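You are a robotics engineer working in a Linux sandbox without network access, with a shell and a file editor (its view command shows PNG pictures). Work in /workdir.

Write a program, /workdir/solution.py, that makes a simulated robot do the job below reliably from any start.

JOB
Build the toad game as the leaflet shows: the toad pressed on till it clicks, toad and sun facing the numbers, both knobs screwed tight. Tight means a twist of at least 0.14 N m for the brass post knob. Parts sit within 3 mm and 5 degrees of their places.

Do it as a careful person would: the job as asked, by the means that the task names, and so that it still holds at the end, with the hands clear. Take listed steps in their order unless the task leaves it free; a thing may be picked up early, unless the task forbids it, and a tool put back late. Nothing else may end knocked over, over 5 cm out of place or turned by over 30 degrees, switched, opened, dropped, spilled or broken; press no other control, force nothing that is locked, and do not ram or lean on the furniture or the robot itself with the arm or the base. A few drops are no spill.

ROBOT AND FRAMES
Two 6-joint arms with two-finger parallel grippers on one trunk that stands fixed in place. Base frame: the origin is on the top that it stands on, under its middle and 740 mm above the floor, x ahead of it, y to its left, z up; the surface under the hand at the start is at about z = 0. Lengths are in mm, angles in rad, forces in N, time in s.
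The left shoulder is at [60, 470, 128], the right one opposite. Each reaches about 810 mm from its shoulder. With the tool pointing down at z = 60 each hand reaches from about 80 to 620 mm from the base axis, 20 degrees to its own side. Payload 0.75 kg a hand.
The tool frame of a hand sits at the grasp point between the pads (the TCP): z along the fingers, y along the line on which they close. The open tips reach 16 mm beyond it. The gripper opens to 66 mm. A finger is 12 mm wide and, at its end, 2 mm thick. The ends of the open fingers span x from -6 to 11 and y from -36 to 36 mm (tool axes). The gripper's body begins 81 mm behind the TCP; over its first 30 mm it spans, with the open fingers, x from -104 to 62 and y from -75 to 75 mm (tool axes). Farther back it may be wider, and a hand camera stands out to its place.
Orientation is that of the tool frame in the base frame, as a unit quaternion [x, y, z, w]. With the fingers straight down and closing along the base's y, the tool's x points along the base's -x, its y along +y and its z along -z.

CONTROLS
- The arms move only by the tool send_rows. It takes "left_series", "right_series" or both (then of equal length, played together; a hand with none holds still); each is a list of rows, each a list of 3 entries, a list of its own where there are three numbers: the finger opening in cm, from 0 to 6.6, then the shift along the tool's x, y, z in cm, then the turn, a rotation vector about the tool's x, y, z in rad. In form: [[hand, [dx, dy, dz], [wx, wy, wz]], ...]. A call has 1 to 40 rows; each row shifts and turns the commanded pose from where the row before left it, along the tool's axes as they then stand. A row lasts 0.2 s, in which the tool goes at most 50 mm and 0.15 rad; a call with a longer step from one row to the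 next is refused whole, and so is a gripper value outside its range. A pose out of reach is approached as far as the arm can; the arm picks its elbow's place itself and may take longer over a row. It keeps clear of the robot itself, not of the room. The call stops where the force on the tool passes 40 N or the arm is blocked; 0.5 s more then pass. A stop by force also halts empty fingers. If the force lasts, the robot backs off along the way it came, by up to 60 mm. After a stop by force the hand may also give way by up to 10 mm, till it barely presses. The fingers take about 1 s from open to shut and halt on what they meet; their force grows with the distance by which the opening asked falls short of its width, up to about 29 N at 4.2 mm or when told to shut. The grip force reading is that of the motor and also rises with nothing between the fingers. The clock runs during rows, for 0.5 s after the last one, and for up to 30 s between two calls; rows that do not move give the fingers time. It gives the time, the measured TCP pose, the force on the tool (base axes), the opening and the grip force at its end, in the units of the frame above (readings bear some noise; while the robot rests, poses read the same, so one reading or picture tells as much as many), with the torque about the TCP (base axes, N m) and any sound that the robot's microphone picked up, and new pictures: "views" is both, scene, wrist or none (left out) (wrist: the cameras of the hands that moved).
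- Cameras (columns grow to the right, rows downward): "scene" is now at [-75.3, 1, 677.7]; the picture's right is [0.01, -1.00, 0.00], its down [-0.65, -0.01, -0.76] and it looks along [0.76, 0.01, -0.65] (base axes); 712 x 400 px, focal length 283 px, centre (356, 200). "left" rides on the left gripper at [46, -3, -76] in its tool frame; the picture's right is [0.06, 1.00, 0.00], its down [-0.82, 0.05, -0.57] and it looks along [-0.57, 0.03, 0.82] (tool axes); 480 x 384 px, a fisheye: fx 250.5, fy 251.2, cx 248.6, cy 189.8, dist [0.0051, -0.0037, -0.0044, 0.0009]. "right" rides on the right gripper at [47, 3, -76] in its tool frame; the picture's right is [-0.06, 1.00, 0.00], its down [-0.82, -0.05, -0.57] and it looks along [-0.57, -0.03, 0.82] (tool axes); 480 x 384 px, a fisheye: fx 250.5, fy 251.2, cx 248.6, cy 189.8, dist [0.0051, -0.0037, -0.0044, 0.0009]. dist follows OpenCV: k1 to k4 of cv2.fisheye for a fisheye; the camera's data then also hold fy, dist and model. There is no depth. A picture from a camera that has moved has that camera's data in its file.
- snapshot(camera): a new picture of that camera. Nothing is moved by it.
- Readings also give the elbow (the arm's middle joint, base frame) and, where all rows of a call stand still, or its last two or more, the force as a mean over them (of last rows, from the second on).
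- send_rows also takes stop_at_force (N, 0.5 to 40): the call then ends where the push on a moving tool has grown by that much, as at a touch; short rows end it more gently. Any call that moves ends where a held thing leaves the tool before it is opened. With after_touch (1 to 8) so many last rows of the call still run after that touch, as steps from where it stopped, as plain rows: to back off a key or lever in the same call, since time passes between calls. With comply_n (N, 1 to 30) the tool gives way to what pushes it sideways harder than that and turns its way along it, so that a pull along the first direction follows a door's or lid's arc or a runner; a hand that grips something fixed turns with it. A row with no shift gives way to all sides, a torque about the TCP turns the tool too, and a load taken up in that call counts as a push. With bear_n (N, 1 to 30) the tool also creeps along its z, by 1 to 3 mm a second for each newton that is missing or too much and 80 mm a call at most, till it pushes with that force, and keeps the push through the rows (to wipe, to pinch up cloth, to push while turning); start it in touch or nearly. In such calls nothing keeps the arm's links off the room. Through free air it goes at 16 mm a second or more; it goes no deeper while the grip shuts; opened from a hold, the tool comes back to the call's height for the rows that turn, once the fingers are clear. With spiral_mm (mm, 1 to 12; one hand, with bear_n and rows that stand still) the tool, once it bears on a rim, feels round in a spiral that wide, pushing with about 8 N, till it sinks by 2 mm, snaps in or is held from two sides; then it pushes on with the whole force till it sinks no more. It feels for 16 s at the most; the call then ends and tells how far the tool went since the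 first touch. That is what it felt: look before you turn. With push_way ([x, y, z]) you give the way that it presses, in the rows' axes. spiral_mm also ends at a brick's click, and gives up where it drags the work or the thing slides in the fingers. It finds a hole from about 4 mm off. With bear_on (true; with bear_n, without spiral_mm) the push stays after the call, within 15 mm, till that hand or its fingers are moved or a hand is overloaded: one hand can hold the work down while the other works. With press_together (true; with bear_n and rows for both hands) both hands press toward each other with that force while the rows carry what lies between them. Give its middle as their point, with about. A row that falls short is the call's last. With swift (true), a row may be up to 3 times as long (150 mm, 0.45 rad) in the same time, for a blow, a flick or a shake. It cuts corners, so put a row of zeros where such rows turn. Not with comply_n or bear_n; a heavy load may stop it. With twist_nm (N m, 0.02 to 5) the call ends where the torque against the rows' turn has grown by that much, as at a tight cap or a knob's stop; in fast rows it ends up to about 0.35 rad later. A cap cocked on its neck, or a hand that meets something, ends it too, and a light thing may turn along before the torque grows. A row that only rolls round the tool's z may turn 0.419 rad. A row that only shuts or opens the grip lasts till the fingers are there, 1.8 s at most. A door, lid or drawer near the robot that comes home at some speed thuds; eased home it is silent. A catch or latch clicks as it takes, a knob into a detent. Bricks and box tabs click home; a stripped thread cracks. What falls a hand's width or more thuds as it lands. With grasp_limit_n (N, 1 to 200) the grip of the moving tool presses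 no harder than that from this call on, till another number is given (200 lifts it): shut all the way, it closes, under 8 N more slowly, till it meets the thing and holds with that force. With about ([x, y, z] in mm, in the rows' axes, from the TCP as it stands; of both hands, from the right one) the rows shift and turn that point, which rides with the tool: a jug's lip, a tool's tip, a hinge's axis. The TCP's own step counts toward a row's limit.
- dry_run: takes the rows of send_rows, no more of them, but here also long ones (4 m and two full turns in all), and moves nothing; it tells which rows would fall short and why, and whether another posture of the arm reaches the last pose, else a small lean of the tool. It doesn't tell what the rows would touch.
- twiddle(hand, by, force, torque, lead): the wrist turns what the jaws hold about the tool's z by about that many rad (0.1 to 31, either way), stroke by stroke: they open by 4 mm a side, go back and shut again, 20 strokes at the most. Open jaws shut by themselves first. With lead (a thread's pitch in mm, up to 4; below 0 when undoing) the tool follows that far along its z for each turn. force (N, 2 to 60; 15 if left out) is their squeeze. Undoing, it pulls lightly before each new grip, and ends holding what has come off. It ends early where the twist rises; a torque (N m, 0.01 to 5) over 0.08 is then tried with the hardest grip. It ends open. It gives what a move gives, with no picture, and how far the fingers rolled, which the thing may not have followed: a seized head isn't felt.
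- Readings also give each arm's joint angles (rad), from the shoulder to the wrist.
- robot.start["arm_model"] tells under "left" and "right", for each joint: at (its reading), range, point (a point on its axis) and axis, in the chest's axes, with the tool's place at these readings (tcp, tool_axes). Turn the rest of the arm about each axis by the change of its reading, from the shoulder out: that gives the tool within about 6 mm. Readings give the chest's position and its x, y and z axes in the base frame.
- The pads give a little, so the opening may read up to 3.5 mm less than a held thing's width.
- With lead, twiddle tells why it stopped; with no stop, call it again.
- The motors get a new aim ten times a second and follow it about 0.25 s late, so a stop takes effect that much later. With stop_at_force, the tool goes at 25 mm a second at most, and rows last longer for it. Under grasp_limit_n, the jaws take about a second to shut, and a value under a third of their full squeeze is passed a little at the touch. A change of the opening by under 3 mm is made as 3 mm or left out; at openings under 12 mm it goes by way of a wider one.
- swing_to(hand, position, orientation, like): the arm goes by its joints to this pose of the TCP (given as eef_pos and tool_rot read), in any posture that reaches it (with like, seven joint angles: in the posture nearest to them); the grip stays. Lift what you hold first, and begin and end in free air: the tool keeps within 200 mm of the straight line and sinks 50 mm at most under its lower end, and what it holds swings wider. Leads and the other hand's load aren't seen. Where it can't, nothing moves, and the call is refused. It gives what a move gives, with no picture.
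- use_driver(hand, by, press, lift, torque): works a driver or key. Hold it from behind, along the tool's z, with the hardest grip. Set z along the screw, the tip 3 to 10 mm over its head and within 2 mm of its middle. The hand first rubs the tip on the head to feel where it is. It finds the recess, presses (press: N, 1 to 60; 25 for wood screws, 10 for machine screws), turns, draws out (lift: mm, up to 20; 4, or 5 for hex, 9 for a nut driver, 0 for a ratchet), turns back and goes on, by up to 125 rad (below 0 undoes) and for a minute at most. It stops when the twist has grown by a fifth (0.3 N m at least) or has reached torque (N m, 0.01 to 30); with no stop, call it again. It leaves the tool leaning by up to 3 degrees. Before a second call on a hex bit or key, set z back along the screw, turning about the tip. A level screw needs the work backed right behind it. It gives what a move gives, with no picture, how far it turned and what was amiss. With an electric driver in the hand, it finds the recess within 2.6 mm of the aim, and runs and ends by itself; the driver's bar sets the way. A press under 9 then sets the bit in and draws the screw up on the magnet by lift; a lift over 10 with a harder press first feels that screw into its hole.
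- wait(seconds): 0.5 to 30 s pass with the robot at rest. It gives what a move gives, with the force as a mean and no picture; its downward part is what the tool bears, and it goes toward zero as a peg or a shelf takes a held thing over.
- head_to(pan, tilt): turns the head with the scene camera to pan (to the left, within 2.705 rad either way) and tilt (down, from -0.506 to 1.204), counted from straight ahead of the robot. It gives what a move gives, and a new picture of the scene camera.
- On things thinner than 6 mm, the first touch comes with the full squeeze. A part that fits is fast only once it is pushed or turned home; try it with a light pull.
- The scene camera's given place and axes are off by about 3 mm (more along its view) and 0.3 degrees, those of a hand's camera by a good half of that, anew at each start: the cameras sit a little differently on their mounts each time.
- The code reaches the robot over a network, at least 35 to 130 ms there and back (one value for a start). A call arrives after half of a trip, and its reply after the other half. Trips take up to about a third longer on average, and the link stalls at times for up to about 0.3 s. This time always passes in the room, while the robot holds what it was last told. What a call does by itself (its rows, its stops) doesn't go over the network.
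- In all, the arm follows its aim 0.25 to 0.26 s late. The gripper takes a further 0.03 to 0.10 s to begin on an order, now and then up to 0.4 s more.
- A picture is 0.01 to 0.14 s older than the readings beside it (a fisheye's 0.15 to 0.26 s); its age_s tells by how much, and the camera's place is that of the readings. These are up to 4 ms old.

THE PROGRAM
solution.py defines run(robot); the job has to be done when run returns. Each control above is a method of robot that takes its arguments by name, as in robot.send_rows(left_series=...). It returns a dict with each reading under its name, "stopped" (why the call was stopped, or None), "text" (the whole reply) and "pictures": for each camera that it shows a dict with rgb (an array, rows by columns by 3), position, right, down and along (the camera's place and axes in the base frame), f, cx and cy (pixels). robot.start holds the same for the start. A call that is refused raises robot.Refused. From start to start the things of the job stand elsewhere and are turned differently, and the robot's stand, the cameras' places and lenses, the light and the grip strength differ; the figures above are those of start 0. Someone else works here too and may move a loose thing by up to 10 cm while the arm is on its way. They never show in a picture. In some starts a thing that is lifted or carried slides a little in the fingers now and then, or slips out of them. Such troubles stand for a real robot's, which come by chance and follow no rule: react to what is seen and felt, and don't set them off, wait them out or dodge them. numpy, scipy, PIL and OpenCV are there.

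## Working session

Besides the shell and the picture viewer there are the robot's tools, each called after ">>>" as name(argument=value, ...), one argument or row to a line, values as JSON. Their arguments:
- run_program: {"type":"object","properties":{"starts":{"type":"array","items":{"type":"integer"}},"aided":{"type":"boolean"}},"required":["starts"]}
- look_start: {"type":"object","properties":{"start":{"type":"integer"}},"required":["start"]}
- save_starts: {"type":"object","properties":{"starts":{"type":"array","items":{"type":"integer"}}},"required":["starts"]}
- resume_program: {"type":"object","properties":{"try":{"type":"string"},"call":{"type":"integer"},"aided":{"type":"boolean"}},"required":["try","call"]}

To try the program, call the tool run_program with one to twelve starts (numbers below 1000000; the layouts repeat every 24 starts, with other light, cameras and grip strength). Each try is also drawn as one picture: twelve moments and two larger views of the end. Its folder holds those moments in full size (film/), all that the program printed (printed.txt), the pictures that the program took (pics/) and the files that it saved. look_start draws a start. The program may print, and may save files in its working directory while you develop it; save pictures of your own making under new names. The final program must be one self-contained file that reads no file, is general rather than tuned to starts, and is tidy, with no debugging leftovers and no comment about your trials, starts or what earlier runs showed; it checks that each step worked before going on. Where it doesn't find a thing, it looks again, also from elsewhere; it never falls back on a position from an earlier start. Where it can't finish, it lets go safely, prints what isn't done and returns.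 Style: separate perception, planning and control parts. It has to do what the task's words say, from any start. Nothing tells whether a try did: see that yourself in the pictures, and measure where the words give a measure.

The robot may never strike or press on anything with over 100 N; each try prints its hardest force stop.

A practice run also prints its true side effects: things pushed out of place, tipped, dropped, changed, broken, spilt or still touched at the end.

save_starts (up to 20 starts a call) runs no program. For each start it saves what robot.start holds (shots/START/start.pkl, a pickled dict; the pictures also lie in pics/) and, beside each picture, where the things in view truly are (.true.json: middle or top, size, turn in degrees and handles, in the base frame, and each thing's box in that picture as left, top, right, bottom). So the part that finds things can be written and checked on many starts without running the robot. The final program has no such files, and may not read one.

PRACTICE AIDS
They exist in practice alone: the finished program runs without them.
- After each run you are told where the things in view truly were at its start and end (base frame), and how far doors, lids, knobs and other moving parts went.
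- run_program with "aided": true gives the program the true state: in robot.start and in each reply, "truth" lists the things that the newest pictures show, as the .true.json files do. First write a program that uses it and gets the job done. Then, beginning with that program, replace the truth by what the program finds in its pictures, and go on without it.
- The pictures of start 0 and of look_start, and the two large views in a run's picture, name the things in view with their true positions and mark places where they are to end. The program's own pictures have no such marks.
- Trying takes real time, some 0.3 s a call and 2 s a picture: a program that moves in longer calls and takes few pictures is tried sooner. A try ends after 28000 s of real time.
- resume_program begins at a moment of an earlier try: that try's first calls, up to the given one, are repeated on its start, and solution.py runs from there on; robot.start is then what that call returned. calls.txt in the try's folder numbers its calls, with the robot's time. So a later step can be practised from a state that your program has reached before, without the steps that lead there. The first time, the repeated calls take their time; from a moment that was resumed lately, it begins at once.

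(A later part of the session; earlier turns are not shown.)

View /workdir/view/m0.png

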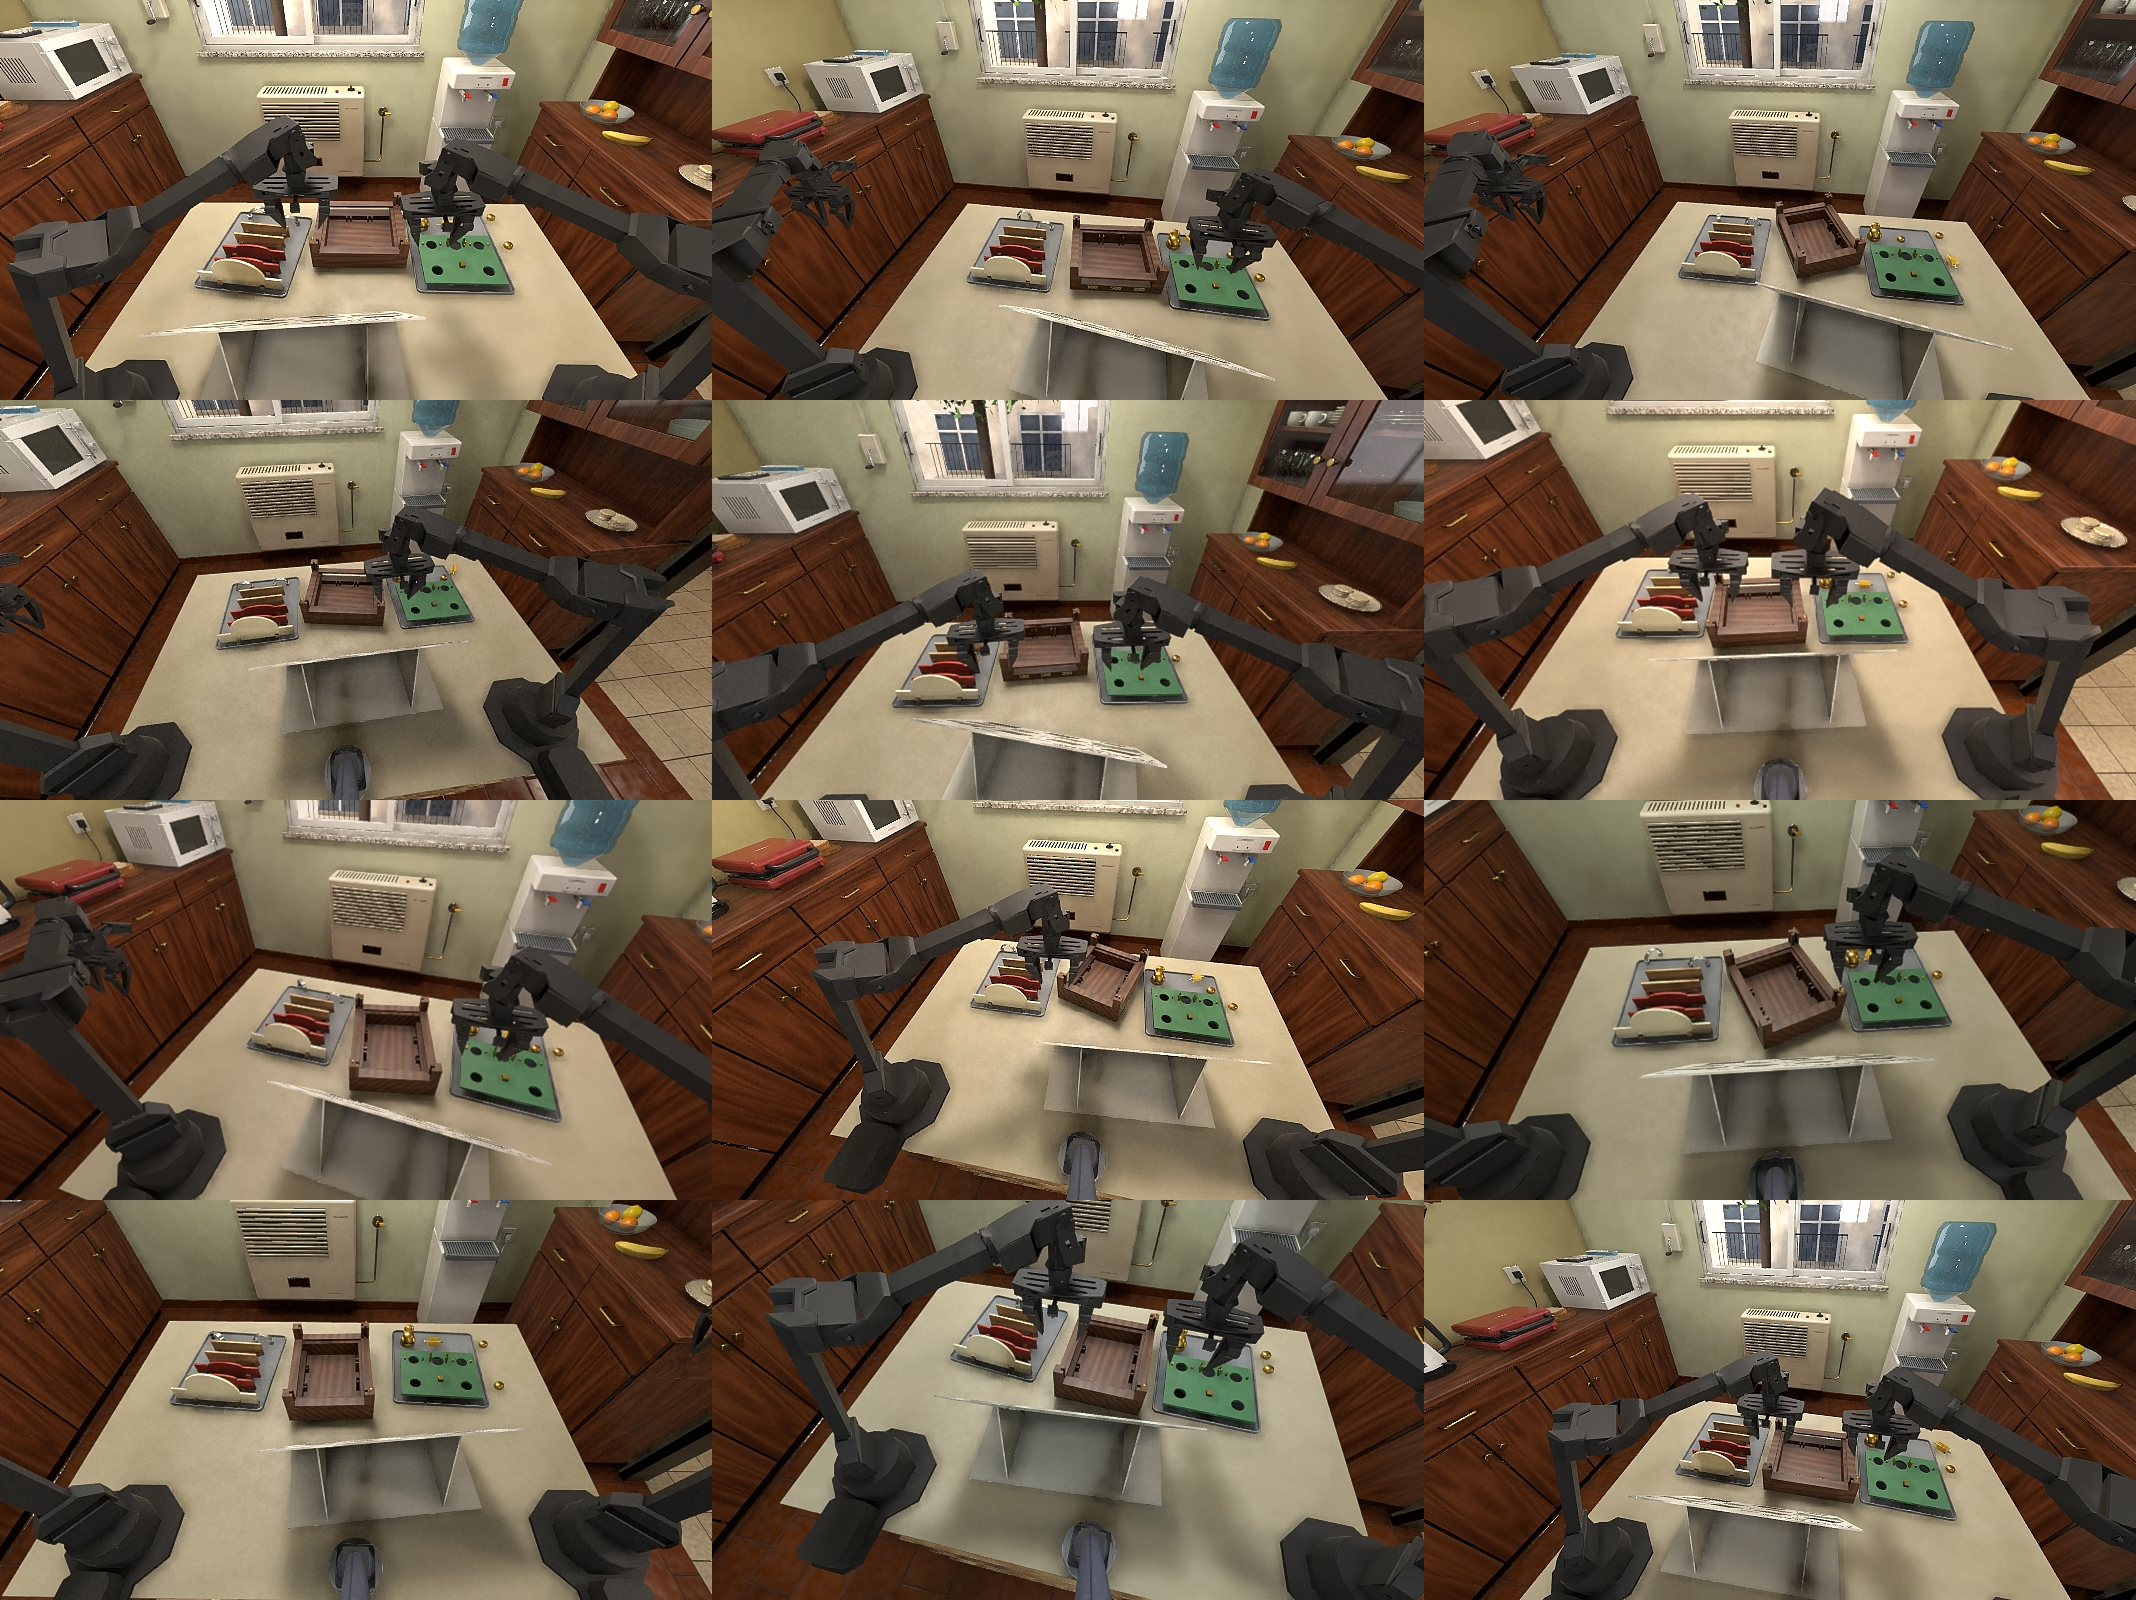

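```bash
cd /workdir; cat > solution.py <<'E'
import numpy as np, pickle, os, time
from scipy.spatial.transform import Rotation as Rot
def look_pose(cam, target, roll_hint):
    """tool pose that puts the hand camera at cam looking at target; tool x near roll_hint"""
    a=np.array(target,float)-cam; a/=np.linalg.norm(a)
    d=-np.array(roll_hint,float); d-=a*(d@a); d/=np.linalg.norm(d)
    r=np.cross(d,a)
    Rc=np.c_[r,d,a]
    Rtc=np.c_[[0,1,0],[-0.82,0,-0.572],[-0.572,0,0.82]]
    R=Rot.from_matrix(Rc@Rtc.T)
    p=np.array(cam)-R.apply([46,0,-76])
    return p,R
def run(robot):
    print(os.getcwd(), os.listdir('.'), os.path.exists('/workdir/tools'), os.cpu_count())
    log=[]
    def go(h,cam,tg,hint):
        p,R=look_pose(np.array(cam,float),tg,hint)
        t=time.time()
        try:
            r=robot.swing_to(hand=h,position=p.tolist(),orientation=R.as_quat().tolist())
        except robot.Refused as e:
            print('refused',cam,e); return
        print(p.round(1),r[h+'_eef_pos'],r[h+'_joint angles'],r['t'],r['stopped'],time.time()-t)
        s=robot.snapshot(camera=h)
        print(time.time()-t)
        log.append((r,s))
    r=robot.swing_to(hand='right',position=[330,-400,300],orientation=[0,1,0,0])
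    print(r['text'])
    r=robot.swing_to(hand='left',position=[380,300,300],orientation=[0,1,0,0])
    go('left',[440,200,300],[215,130,140],[1,0,-0.6])
    go('left',[430,130,270],[215,130,140],[1,0,-0.6])
    for y in (250,190,120,50,0):
        go('left',[350,y+10,260],[200,y,200],[0.3,0,-1])
        go('left',[370,y+10,200],[235,y,100],[0.5,0,-1])
    print(log[-1][1]['text']); print(log[-1][1].keys()); print(log[-1][1].get('truth'))
    pickle.dump(log,open('log.pkl','wb'))
E
```

```text
(no output)
```

>>> run_program(
  starts=[0],
  aided=true,
)

```text
start 0: the program ran to its end; ended at 19 s after 25 calls; force stops 0; side effects: none; picture: runs/004_start0/film.png
truly, at the start (base frame, mm): toad game cabinet middle [525.0, 2.0, 59.0], turned 90.0 degrees; cream sun board middle [357.0, 319.0, 58.0], turned 83.0 degrees; red side board middle [402.0, 314.0, 32.0], turned 83.0 degrees; red side board middle [448.0, 309.0, 32.0], turned 83.0 degrees; pale divider middle [494.0, 303.0, 28.0], turned 83.0 degrees; pale divider middle [539.0, 298.0, 28.0], turned 83.0 degrees; green deck middle [433.0, -282.0, 40.0], turned 89.0 degrees; yellow paddle wheel middle [578.0, -283.0, 16.0], turned 89.0 degrees; chrome bridge middle [585.0, 232.0, 23.0], turned 83.0 degrees; chrome bridge middle [627.0, 351.0, 22.0], turned -53.0 degrees; brass toad middle [582.0, -202.0, 34.0], turned 89.0 degrees; brass post knob middle [498.0, -455.0, 9.0], turned 142.0 degrees; brass post knob middle [621.0, -445.0, 9.0], turned -131.0 degrees; toad game leaflet middle [171.0, 116.0, 133.0], turned 94.0 degrees; grey parts tray middle [483.0, -283.0, 12.0], turned 89.0 degrees; grey parts tray middle [478.0, 305.0, 10.0], turned 83.0 degrees
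truly, at the end (base frame, mm): toad game cabinet middle [525.0, 2.0, 59.0], turned 90.0 degrees; cream sun board middle [357.0, 319.0, 58.0], turned 83.0 degrees; red side board middle [402.0, 314.0, 32.0], turned 83.0 degrees; red side board middle [448.0, 309.0, 32.0], turned 83.0 degrees; pale divider middle [494.0, 303.0, 28.0], turned 83.0 degrees; pale divider middle [539.0, 298.0, 28.0], turned 83.0 degrees; green deck middle [433.0, -282.0, 40.0], turned 89.0 degrees; yellow paddle wheel middle [578.0, -283.0, 16.0], turned 89.0 degrees; chrome bridge middle [627.0, 351.0, 22.0], turned -53.0 degrees; brass toad middle [582.0, -202.0, 34.0], turned 89.0 degrees; brass post knob middle [498.0, -455.0, 9.0], turned 142.0 degrees; brass post knob middle [621.0, -445.0, 9.0], turned -131.0 degrees; toad game leaflet middle [171.0, 116.0, 133.0], turned 94.0 degrees; grey parts tray middle [483.0, -283.0, 12.0], turned 89.0 degrees; grey parts tray middle [478.0, 305.0, 10.0], turned 83.0 degrees
, 10, 260] it found no way there; nothing moved
[302.3   4.8 142.7] [302.3, 7.3, 134.8] [0.981, 0.77, 0.0, 0.73, 0.293, 1.798, -2.066] 18.9 None 1.4677374362945557
2.242889165878296
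taken
dict_keys(['stopped', 'text', 'taken', 'truth', 'pictures'])
[{'name': 'toad game cabinet', 'centre': [525.0, 2.0, 59.0], 'size': [268.0, 220.0, 117.0], 'yaw': 90.0, 'tilt': 0, 'foot_top_z': [0.0, 117.0]}, {'name': 'cream sun board', 'centre': [357.0, 319.0, 58.0], 'size': [232.0, 6.0, 106.0], 'yaw': 83.0, 'tilt': 0, 'foot_top_z': [5.0, 111.0]}, {'name': 'red side board', 'centre': [402.0, 314.0, 32.0], 'size': [186.0, 6.0, 54.0], 'yaw': 83.0, 'tilt': 0, 'foot_top_z': [5.0, 59.0]}, {'name': 'red side board', 'centre': [448.0, 309.0, 32.0], 'size': [186.0, 6.0, 54.0], 'yaw': 83.0, 'tilt': 0, 'foot_top_z': [5.0, 59.0]}, {'name': 'pale divider', 'centre': [494.0, 303.0, 28.0], 'size': [154.0, 6.0, 46.0], 'yaw': 83.0, 'tilt': 0, 'foot_top_z': [5.0, 51.0]}, {'name': 'pale divider', 'centre': [539.0, 298.0, 28.0], 'size': [154.0, 6.0, 46.0], 'yaw': 83.0, 'tilt': 0, 'foot_top_z': [5.0, 51.0]}, {'name': 'green deck', 'centre': [433.0, -282.0, 40.0], 'size': [218.0, 170.0, 34.0], 'yaw': 89.0, 'tilt': 0, 'foot_top_z': [23.0, 57.0]}, {'name': 'yellow paddle wheel', 'centre': [578.0, -283.0, 16.0], 'size': [62.0, 22.0, 22.0], 'yaw': 89.0, 'tilt': 0, 'foot_top_z': [5.0, 27.0]}, {'name': 'chrome bridge', 'centre': [585.0, 232.0, 23.0], 'size': [67.0, 15.0, 37.0], 'yaw': 83.0, 'tilt': 0, 'foot_top_z': [5.0, 42.0]}, {'name': 'chrome bridge', 'centre': [627.0, 351.0, 22.0], 'size': [67.0, 15.0, 37.0], 'yaw': -53.0, 'tilt': 6, 'foot_top_z': [0.0, 43.0]}, {'name': 'brass toad', 'centre': [582.0, -202.0, 34.0], 'size': [46.0, 52.0, 57.0], 'yaw': 89.0, 'tilt': 0, 'foot_top_z': [5.0, 62.0]}, {'name': 'brass post knob', 'centre': [498.0, -455.0, 9.0], 'size': [27.0, 27.0, 18.0], 'yaw': 142.0, 'tilt': 0, 'foot_top_z': [0.0, 19.0]}, {'name': 'brass post knob', 'centre': [621.0, -445.0, 9.0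], 'size': [27.0, 27.0, 18.0], 'yaw': -131.0, 'tilt': 0, 'foot_top_z': [0.0, 19.0]}, {'name': 'toad game leaflet', 'centre': [171.0, 116.0, 133.0], 'size': [420.0, 193.0, 265.0], 'yaw': 94.0, 'tilt': 0, 'foot_top_z': [0.0, 265.0]}, {'name': 'grey parts tray', 'centre': [483.0, -283.0, 12.0], 'size': [260.0, 300.0, 23.0], 'yaw': 89.0, 'tilt': 0, 'foot_top_z': [0.0, 23.0]}, {'name': 'grey parts tray', 'centre': [478.0, 305.0, 10.0], 'size': [260.0, 300.0, 19.0], 'yaw': 83.0, 'tilt': 0, 'foot_top_z': [0.0, 19.0]}]
```

```bash
cd /workdir; ls -R runs/004_start0 | head -80; cat runs/004_start0/printed.txt | cut -c1-300; cat runs/004_start0/calls.txt | cut -c1-200
```

```text
runs/004_start0:
calls.txt
film
film.png
log.pkl
pics
printed.txt
solution.py

runs/004_start0/film:
00_0s.png
01_0s.png
02_6s.png
03_6s.png
04_6s.png
05_11s.png
06_11s.png
07_16s.png
08_16s.png
09_16s.png
10_19s.png
11_19s.png

runs/004_start0/pics:
000_left.json
000_left.png
000_right.json
000_right.png
000_scene.json
000_scene.png
005_left.json
005_left.png
007_left.json
007_left.png
009_left.json
009_left.png
011_left.json
011_left.png
014_left.json
014_left.png
016_left.json
016_left.png
018_left.json
018_left.png
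020_left.json
020_left.png
023_left.json
023_left.png
025_left.json
025_left.png
028_left.json
028_left.png
/workdir/runs/004_start0 ['.link', 'solution.py', 'printed.txt', 'pics'] True 2
t: 1.5
left_eef_pos: [330.7, 122.2, 272.3]
left_tool_rot: [0.003, 1.0, 0.005, -0.005]
left_force: [-2.7, 2.3, -2.3]
left_ft_torque: [-0.09, -0.08, 0.01]
left_grip_width: 66.0
left_grip_force: 0.0
left_joint angles: [0.909, 0.335, 0.0, 0.963, 0.002, 1.859, 0.902]
left_elbow: [155.2, 348.0, 391.9]
right_eef_pos: [334.2, -398.1, 295.5]
right_tool_rot: [-0.002, 1.0, -0.002, -0.007]
right_force: [5.1, 1.3, 1.7]
right_ft_torque: [0.07, -0.16, -0.01]
right_grip_width: 66.0
right_grip_force: 0.1
right_joint angles: [0.257, -0.22, 0.0, 1.585, 0.0, 1.792, 0.251]
right_elbow: [53.1, -471.9, 433.8]
chest position: [-0.1, 0.0, 128.1]
chest axes: [[1.0, -0.0001, 0.0], [0.0001, 1.0, 0.0], [0.0, 0.0, 1.0]]
head pan, tilt: [0.012, 0.705]
[373.4 177.6 245.6] [373.0, 180.5, 239.4] [0.567, 0.309, 0.0, 1.173, 0.4, 1.791, -2.405] 5.6 None 3.309159278869629
4.676645040512085
[357.1 130.  219.2] [356.4, 130.3, 212.7] [0.733, 0.578, 0.0, 0.834, 0.311, 2.04, -2.313] 6.8 None 1.4848780632019043
2.395805597305298
[270.  254.6 221.8] [271.8, 253.5, 214.4] [0.579, 0.101, 0.0, 1.606, 0.356, 1.915, -2.466] 8.6 None 1.7944872379302979
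2.5750205516815186
[302.3 254.8 142.7] [302.5, 255.7, 137.6] [0.592, 0.098, 0.0, 1.796, 0.216, 1.518, -2.534] 9.8 None 1.3649852275848389
2.179037094116211
[270.  194.6 221.8] [270.1, 196.5, 216.4] [0.693, 0.199, 0.0, 1.464, 0.414, 1.899, -2.337] 11.1 None 1.3597328662872314
2.3276405334472656
[302.3 194.8 142.7] [302.6, 195.8, 141.8] [0.716, 0.201, 0.0, 1.639, 0.241, 1.532, -2.409] 12.3 None 1.4535338878631592
2.2846028804779053
[270.  124.6 221.8] [270.9, 126.1, 215.7] [0.81, 0.372, 0.0, 1.211, 0.464, 1.918, -2.189] 13.7 None 1.625253677368164
2.3896191120147705
[302.3 124.8 142.7] [303.4, 126.2, 136.1] [0.829, 0.374, 0.0, 1.403, 0.269, 1.576, -2.285] 14.9 None 1.512873649597168
2.2852354049682617
[270.   54.6 221.8] [271.8, 55.7, 214.3] [0.902, 0.613, 0.0, 0.82, 0.525, 2.007, -2.025] 16.4 None 1.7947402000427246
2.7360334396362305
[302.3  54.8 142.7] [303.7, 56.4, 125.5] [0.922, 0.595, 0.0, 1.075, 0.286, 1.672, -2.159] 17.6 None 1.307861328125
2.10005521774292
refused [350, 10, 260] it found no way there; nothing moved
[302.3   4.8 142.7] [302.3, 7.3, 134.8] [0.981, 0.77, 0.0, 0.73, 0.293, 1.798, -2.066] 18.9 None 1.4677374362945557
2.242889165878296
taken
dict_keys(['stopped', 'text', 'taken', 'truth', 'pictures'])
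[{'name': 'toad game cabinet', 'centre': [525.0, 2.0, 59.0], 'size': [268.0, 220.0, 117.0], 'yaw': 90.0, 'tilt': 0, 'foot_top_z': [0.0, 117.0]}, {'name': 'cream sun board', 'centre': [357.0, 319.0, 58.0], 'size': [232.0, 6.0, 106.0], 'yaw': 83.0, 'tilt': 0, 'foot_top_z': [5.0, 111.0]}, {'name': 'red
1 1.5 s swing_to
2 2.7 s swing_to
3 5.6 s swing_to
4 5.7 s snapshot
5 6.8 s swing_to
6 6.9 s snapshot
7 8.6 s swing_to
8 8.6 s snapshot
9 9.8 s swing_to
10 9.9 s snapshot
11 11.1 s swing_to
12 11.2 s snapshot
13 12.3 s swing_to
14 12.4 s snapshot
15 13.7 s swing_to
16 13.7 s snapshot
17 14.9 s swing_to
18 14.9 s snapshot
19 16.4 s swing_to
20 16.4 s snapshot
21 17.6 s swing_to
22 17.7 s snapshot
23 18.9 s swing_to
24 18.9 s snapshot
```

View /workdir/runs/004_start0/film.png

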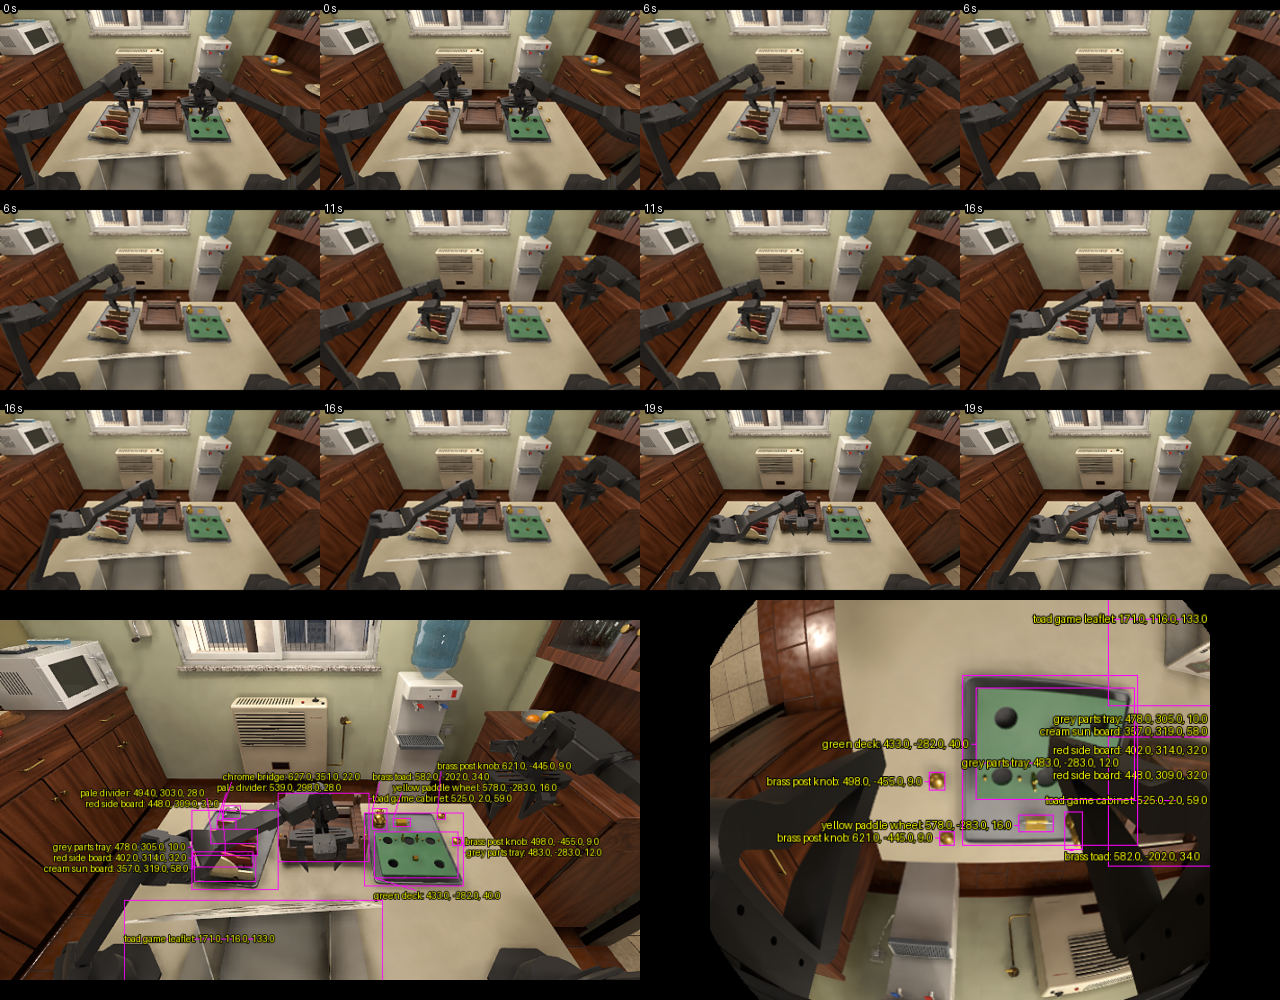

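```bash
cd /workdir; cat > tools/mont.py <<'E'
import sys,cv2,numpy as np
# mont.py out cols scale rot180 files...
out,cols,sc,rot=sys.argv[1],int(sys.argv[2]),float(sys.argv[3]),int(sys.argv[4])
ims=[]
for f in sys.argv[5:]:
    im=cv2.imread(f)
    if rot: im=im[::-1,::-1].copy()
    im=cv2.resize(im,None,fx=sc,fy=sc,interpolation=cv2.INTER_CUBIC if sc>1 else cv2.INTER_AREA)
    cv2.putText(im,f.split('/')[-1][:-4],(4,14),cv2.FONT_HERSHEY_SIMPLEX,0.5,(0,255,255),1)
    ims.append(im)
h=max(i.shape[0] for i in ims); w=max(i.shape[1] for i in ims)
rows=(len(ims)+cols-1)//cols
M=np.zeros((rows*h,cols*w,3),np.uint8)
for k,i in enumerate(ims):
    M[k//cols*h:k//cols*h+i.shape[0],k%cols*w:k%cols*w+i.shape[1]]=i
cv2.imwrite(out,M)
E
P=runs/004_start0/pics; python3 tools/mont.py view/a.png 3 1.3 1 $P/007_left.png $P/009_left.png $P/014_left.png $P/018_left.png $P/023_left.png $P/020_left.png
```

```text
(no output)
```

View /workdir/view/a.png

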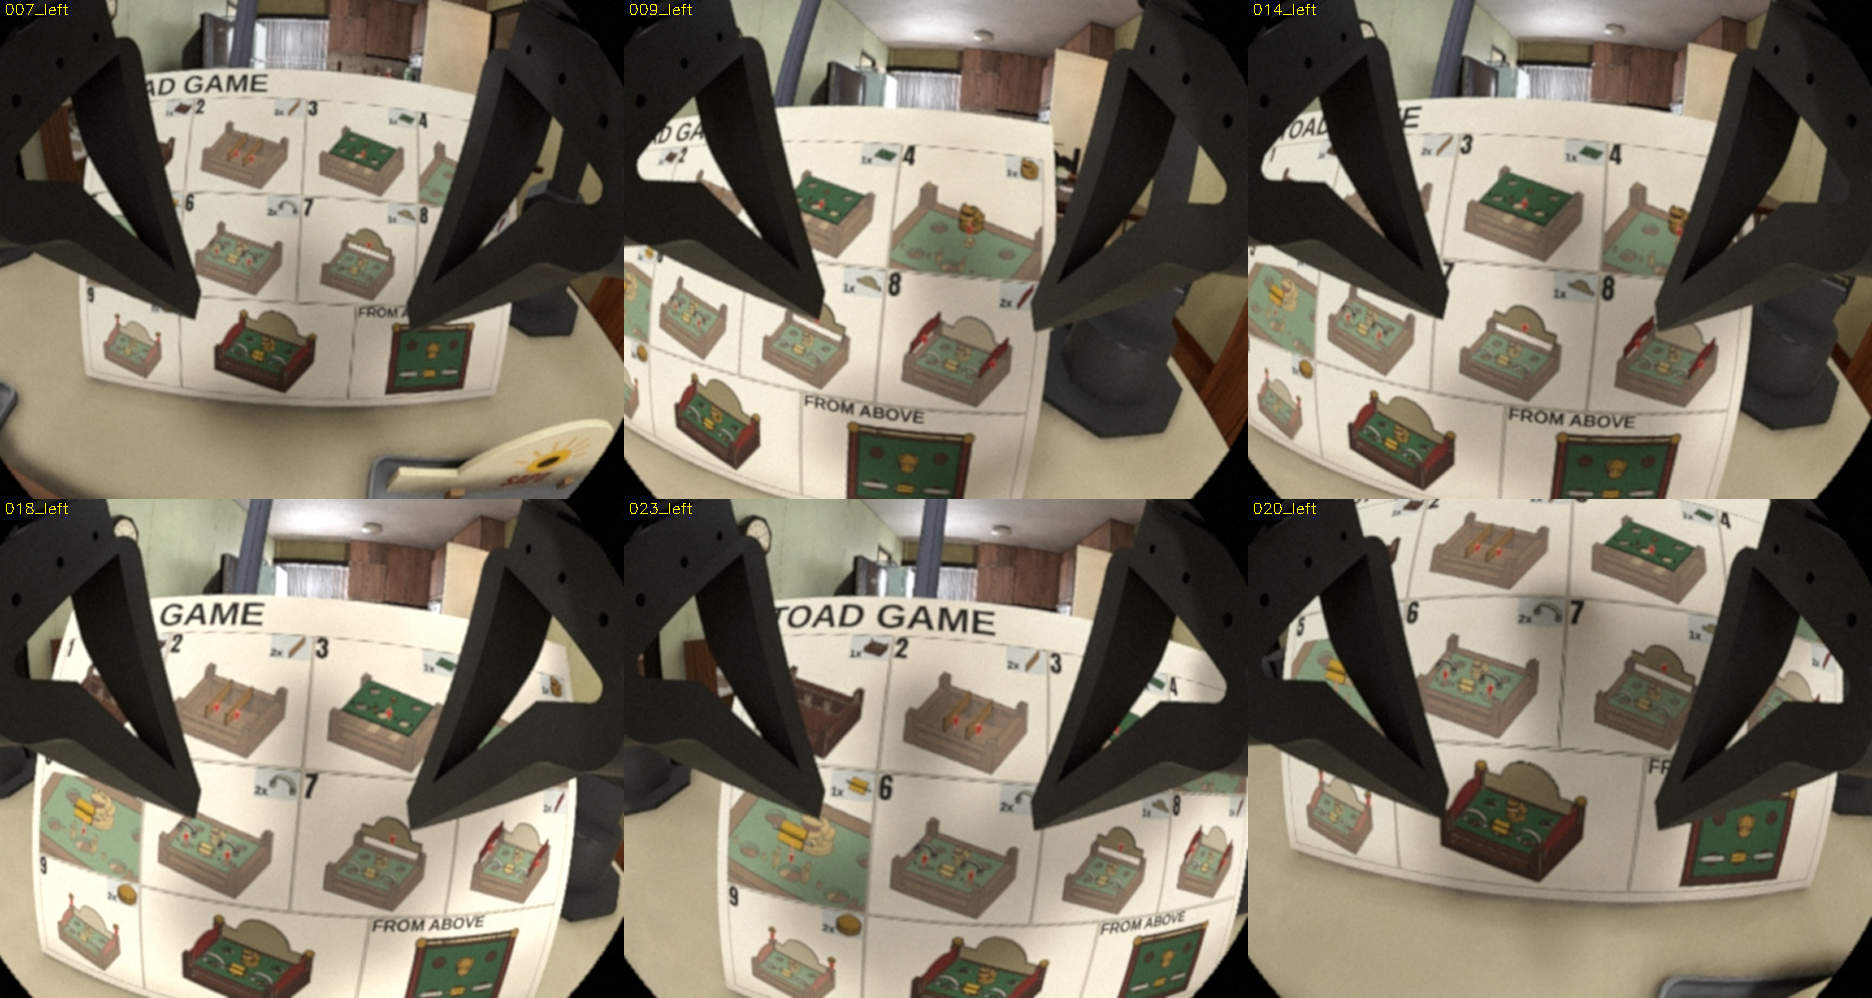

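```bash
cd /workdir; cat > tools/crop.py <<'E'
import sys,cv2,numpy as np
# crop.py out cols size rot180 file:x0:y0:w ...   (coordinates in the (rotated) picture)
out,cols,sz,rot=sys.argv[1],int(sys.argv[2]),int(sys.argv[3]),int(sys.argv[4])
ims=[]
for a in sys.argv[5:]:
    f,x,y,w=a.split(':'); x,y,w=int(x),int(y),int(w)
    im=cv2.imread(f)
    if rot: im=im[::-1,::-1].copy()
    s=sz/w
    M=np.array([[s,0,-x*s+0.5*s-0.5],[0,s,-y*s+0.5*s-0.5]])
    im=cv2.warpAffine(im,M,(sz,sz),flags=cv2.INTER_CUBIC)
    ims.append(im)
rows=(len(ims)+cols-1)//cols
M=np.zeros((rows*sz,cols*sz,3),np.uint8)
for k,i in enumerate(ims):
    M[k//cols*sz:k//cols*sz+sz,k%cols*sz:k%cols*sz+sz]=i
cv2.imwrite(out,M)
E
P=runs/004_start0/pics; python3 tools/crop.py view/a.png 4 400 1 $P/023_left.png:200:95:125 $P/014_left.png:155:95:125 $P/009_left.png:200:100:125 $P/023_left.png:72:200:125 $P/023_left.png:190:205:125 $P/014_left.png:140:195:125 $P/020_left.png:135:185:125 $P/011_left.png:150:180:160
```

```text
(no output)
```

View /workdir/view/a.png

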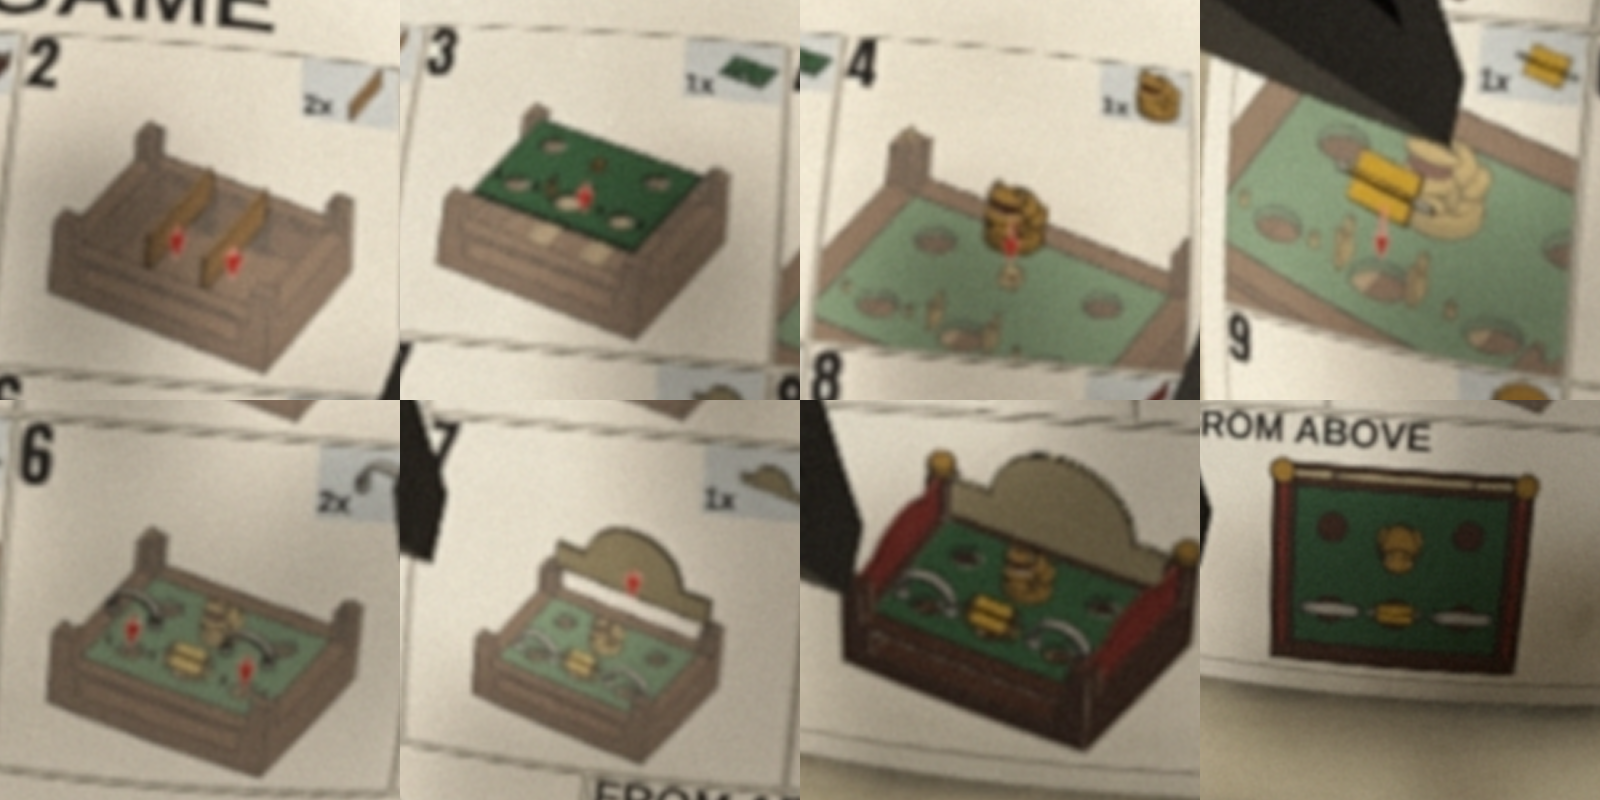

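```bash
cd /workdir; cat > tools/kin.py <<'E'
import numpy as np
from scipy.spatial.transform import Rotation as Rot
def rz(a): c,s=np.cos(a),np.sin(a); return np.array([[c,-s,0],[s,c,0],[0,0,1.]])
def ry(a): c,s=np.cos(a),np.sin(a); return np.array([[c,0,s],[0,1,0],[-s,0,c]])
def rx(a): c,s=np.cos(a),np.sin(a); return np.array([[1,0,0],[0,c,-s],[0,s,c]])
SH={'left':np.array([60,470,128.]),'right':np.array([60,-470,128.])}
SG={'left':-1,'right':1}
LO=np.array([-3.054,-1.815,0.035,-3.054,-1.833,-3.054]);HI=np.array([3.054,1.222,3.107,3.054,2.199,3.054])
L1=np.hypot(300,60);A1=np.arctan2(60,300);L2=300.;L3=199.7
def fk(h,q):
    s=SG[h]; R0=rz(s*q[0]); R1=R0@ry(q[1]); e=SH[h]+R1@[60,0,300]
    R2=R1@ry(q[2]); w=e+R2[:,2]*L2
    R=R2@rz(s*q[3])@ry(q[4])@rz(s*q[5])
    return w+R[:,2]*L3,R
def ik(h,p,R,margin=0.03):
    s=SG[h]; w=p-R[:,2]*L3-SH[h]; d=np.linalg.norm(w)
    c=(d*d-L1*L1-L2*L2)/(2*L1*L2)
    if abs(c)>1: return None
    b=np.arccos(c); hd=np.arctan2(w[1],w[0])
    a=np.arctan2(np.hypot(w[0],w[1]),w[2])-np.arctan2(L2*np.sin(b),L1+L2*np.cos(b))
    M=(rz(hd)@ry(a+b)).T@R
    q4=np.arccos(np.clip(M[2,2],-1,1)); q3=np.arctan2(M[1,2],M[0,2]); q5=np.arctan2(M[2,1],-M[2,0])
    q=np.array([s*hd,a-A1,b+A1,s*q3,q4,s*q5])
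    if (q<LO+margin).any() or (q>HI-margin).any(): return None
    return q
RTC={'left':np.c_[[0.057,0.998,0],[-0.82,0.047,-0.571],[-0.57,0.033,0.821]],'right':np.c_[[-0.057,0.998,0],[-0.82,-0.047,-0.571],[-0.57,-0.033,0.821]]}
def look_pose(h,cam,target,roll,pitch=0.0):
    a=np.array(target,float)-cam; a/=np.linalg.norm(a)
    d=np.array([0,0,1.]) if abs(a[2])<0.99 else np.array([1.,0,0])
    d=d-a*(d@a); d/=np.linalg.norm(d)
    Rc=np.c_[np.cross(d,a),d,a]@rz(roll)@rx(pitch)
    R=Rot.from_matrix(Rc@RTC[h].T).as_matrix()
    return np.array(cam)-R@[46,0,-76],R
E
python3 - <<'E'
import sys; sys.path.insert(0,'tools')
from kin import *
import pickle,cv2
for s in range(40):
    st=pickle.load(open(f'shots/{s}/start.pkl','rb'))
    o=[]
    for h in ('left','right'):
        q=np.delete(st['arm_model'][h]['at'],2)
        p,R=fk(h,q); 
        pic=st['pictures'][h]
        g=cv2.cvtColor(pic['rgb'],cv2.COLOR_RGB2GRAY).astype(float)
        g1=cv2.GaussianBlur(g,(0,0),0.7); g2=cv2.GaussianBlur(g,(0,0),2.5)
        m=lambda g:np.percentile(np.hypot(*np.gradient(g)),99.5)
        Rt=Rot.from_quat(st[h+'_tool_rot']).as_matrix()
        o.append('%s %.2f mean %d cam %s al %s f %.1f'%((p-st[h+'_eef_pos']).round(1),m(g1)/m(g2),g.mean(),(Rt.T@(pic['position']-st[h+'_eef_pos'])).round(1),(Rt.T@pic['along']).round(3),pic['f']))
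    if s<6: print(s,o)
    else: print(s,[x.split(']')[1][:14] for x in o])
E
```

```text
0 ['[ 0.3 -0.6 -0. ] 2.03 mean 100 cam [ 47.4  -3.  -75.6] al [-0.574  0.035  0.818] f 250.5', '[ 0.1  0.3 -0. ] 2.16 mean 88 cam [ 46.1   3.4 -75.9] al [-0.574 -0.034  0.818] f 250.5']
1 ['[0.2 0.4 0. ] 2.27 mean 71 cam [ 45.9  -2.5 -75.7] al [-0.573  0.036  0.819] f 250.5', '[0.1 0.3 0.2] 2.13 mean 89 cam [ 46.6   2.2 -76.2] al [-0.572 -0.034  0.819] f 250.5']
2 ['[0.2 0.4 0.1] 1.83 mean 75 cam [ 45.8  -2.4 -75.6] al [-0.573  0.032  0.819] f 250.5', '[ 0.2 -0.3 -0. ] 1.91 mean 74 cam [ 48.2   2.5 -75.2] al [-0.576 -0.036  0.817] f 250.5']
3 ['[ 0.8  0.2 -0. ] 2.13 mean 75 cam [ 45.7  -2.7 -75.6] al [-0.573  0.034  0.819] f 250.5', '[ 0.1  0.2 -0.1] 2.33 mean 87 cam [ 46.8   2.4 -75.9] al [-0.573 -0.035  0.819] f 250.5']
4 ['[ 0.3 -0.5 -0.1] 1.88 mean 89 cam [ 46.2  -2.1 -75.4] al [-0.574  0.036  0.818] f 250.5', '[ 0.1  0.3 -0.1] 2.12 mean 94 cam [ 46.5   2.1 -75.9] al [-0.572 -0.034  0.819] f 250.5']
5 ['[ 0.3 -0.3  0.1] 2.06 mean 96 cam [ 47.   -3.4 -75.8] al [-0.574  0.035  0.818] f 250.5', '[ 0.1  0.2 -0.2] 2.24 mean 108 cam [ 46.    3.3 -75.9] al [-0.573 -0.035  0.819] f 250.5']
6 [' 1.96 mean 69 ', ' 2.31 mean 85 ']
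7 [' 2.24 mean 94 ', ' 2.23 mean 69 ']
8 [' 1.98 mean 66 ', ' 1.91 mean 93 ']
9 [' 2.00 mean 80 ', ' 2.20 mean 83 ']
10 [' 2.23 mean 114', ' 2.05 mean 94 ']
11 [' 2.35 mean 75 ', ' 2.03 mean 91 ']
12 [' 1.87 mean 85 ', ' 2.30 mean 86 ']
13 [' 2.26 mean 71 ', ' 2.44 mean 107']
14 [' 2.15 mean 107', ' 2.42 mean 100']
15 [' 2.19 mean 97 ', ' 2.04 mean 96 ']
16 [' 2.27 mean 72 ', ' 2.16 mean 116']
17 [' 2.27 mean 94 ', ' 2.08 mean 94 ']
18 [' 2.41 mean 85 ', ' 1.95 mean 101']
19 [' 2.18 mean 75 ', ' 2.39 mean 94 ']
20 [' 2.18 mean 62 ', ' 2.45 mean 98 ']
21 [' 2.08 mean 99 ', ' 2.35 mean 114']
22 [' 2.36 mean 105', ' 2.43 mean 96 ']
23 [' 2.35 mean 85 ', ' 2.19 mean 80 ']
24 [' 2.49 mean 106', ' 1.98 mean 103']
25 [' 2.13 mean 66 ', ' 2.04 mean 112']
26 [' 2.26 mean 97 ', ' 2.51 mean 92 ']
27 [' 1.97 mean 96 ', ' 2.19 mean 92 ']
28 [' 2.45 mean 74 ', ' 2.07 mean 77 ']
29 [' 2.39 mean 86 ', ' 1.92 mean 84 ']
30 [' 2.18 mean 97 ', ' 2.15 mean 94 ']
31 [' 2.24 mean 69 ', ' 2.21 mean 93 ']
32 [' 2.24 mean 102', ' 2.46 mean 85 ']
33 [' 1.99 mean 66 ', ' 2.26 mean 92 ']
34 [' 2.10 mean 92 ', ' 2.08 mean 104']
35 [' 2.53 mean 95 ', ' 2.01 mean 97 ']
36 [' 1.84 mean 84 ', ' 2.23 mean 86 ']
37 [' 2.51 mean 103', ' 2.19 mean 72 ']
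38 [' 2.00 mean 113', ' 2.18 mean 98 ']
39 [' 2.24 mean 65 ', ' 2.18 mean 102']
```

```bash
cd /workdir; cat > tools/dev.py <<'E'
import sys,pickle,time
from kin import *
np.set_printoptions(suppress=True,precision=2,linewidth=200)
def pose(r,h): return np.array(r[h+'_eef_pos']),Rot.from_quat(r[h+'_tool_rot']).as_matrix()
def rv(R): return Rot.from_matrix(R).as_rotvec()
def mat(v): return Rot.from_rotvec(v).as_matrix()
class Dev:
    def __init__(s,robot):
        s.r=robot; s.last=robot.start; s.log=[]; s.grip={'left':6.6,'right':6.6}
        s.cmd={h:pose(robot.start,h) for h in SH}
    def note(s,r):
        if 't' in r: s.last=r
        return r
    def swing(s,h,p,R):
        q=ik(h,np.array(p,float),R)
        if q is None: print('no ik',h,np.round(p)); return None
        try: r=s.r.swing_to(hand=h,position=list(map(float,p)),orientation=Rot.from_matrix(R).as_quat().tolist(),like=np.insert(q,2,0).tolist())
        except s.r.Refused as e: print('refused',e); return None
        s.cmd[h]=(np.array(p,float),R)
        return s.note(r)
    def snap(s,c,tag=''):
        r=s.r.snapshot(camera=c); pic=r['pictures'][c]
        s.log.append(dict(cam=c,tag=tag,pic=pic,truth=r.get('truth'),state={k:v for k,v in s.last.items() if k not in('pictures','text','truth')}))
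        return pic
    def rows(s,h,rows,**k):
        return s.note(s.r.send_rows(**{h+'_series':rows},**k))
    def save(s): pickle.dump(s.log,open('log.pkl','wb'))
E
cat > solution.py <<'E'
import sys; sys.path.insert(0,'/workdir/tools')
from dev import *
def run(robot):
    D=Dev(robot); DOWN=ry(np.pi)
    h='left'
    D.swing('right',[330,-470,300],DOWN)
    r=D.swing(h,[430,300,250],DOWN); 
    def show(tag,r):
        p,R=pose(r,h); print(tag,p,np.degrees(rv(R@DOWN.T)),r[h+'_force'],r['t'],r['stopped'])
    show('swing',r)
    for i in range(3): show('zero',D.rows(h,[[6.6,[0,0,0],[0,0,0]]]*2))
    print(D.last['text'])
    for i in range(8): show('+1mm up',D.rows(h,[[6.6,[0,0,-0.1],[0,0,0]]]))
    for i in range(8): show('-1mm',D.rows(h,[[6.6,[0,0,0.1],[0,0,0]]]))
    for i in range(8): show('+1mm y',D.rows(h,[[6.6,[0,0.1,0],[0,0,0]]]))
    for i in range(8): show('-1mm y',D.rows(h,[[6.6,[0,-0.1,0],[0,0,0]]]))
    for i in range(3):
        show('+40 x',D.rows(h,[[6.6,[-1,0,0],[0,0,0]]]*4))
        show('-40 x',D.rows(h,[[6.6,[1,0,0],[0,0,0]]]*4))
    show('wait',robot.wait(seconds=2))
    print(robot.dry_run(left_series=[[6.6,[-30,0,0],[0,0,0]]])['text'])
    print(robot.head_to(pan=0,tilt=0.9)['text'])
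    D.snap('scene')
    C=np.array([449,-47,0.])
    for h in ('left','right'):
        sg=1 if h=='left' else -1
        D.swing(h,[400,sg*200,260],DOWN)
        for dx,dy,z,tx,ty,tz in [(-60,150,330,0,0,50),(-100,60,300,0,0,50),(-20,100,280,0,0,50),(-60,40,250,-20,0,40),(-60,150,260,-90,110,90),(20,170,260,90,110,90),(-50,130,250,90,110,90),(-20,80,245,100,40,50),(-10,80,250,-100,30,50),(0,60,250,0,120,50),(-30,100,250,0,-120,50),(40,200,240,-100,110,100)]:
            cam=C+[dx,sg*dy,z]; tg=C+[tx,sg*ty,tz]
            best=None
            for roll in np.radians([0,20,-20,45,-45,70,-70,90,-90,120,-120,150,-150,180]):
                p,R=look_pose(h,cam,tg,roll,-0.15)
                q=ik(h,p,R,0.08)
                if q is not None and p[2]>150 and R[2,2]<-0.3: best=(p,R); break
            if best is None: print('none',h,cam); continue
            if D.swing(h,*best): D.snap(h)
        D.swing(h,[400,sg*200,280],DOWN)
        D.swing(h,[330,sg*470,300],DOWN)
    D.save()
E
```

```text
(no output)
```

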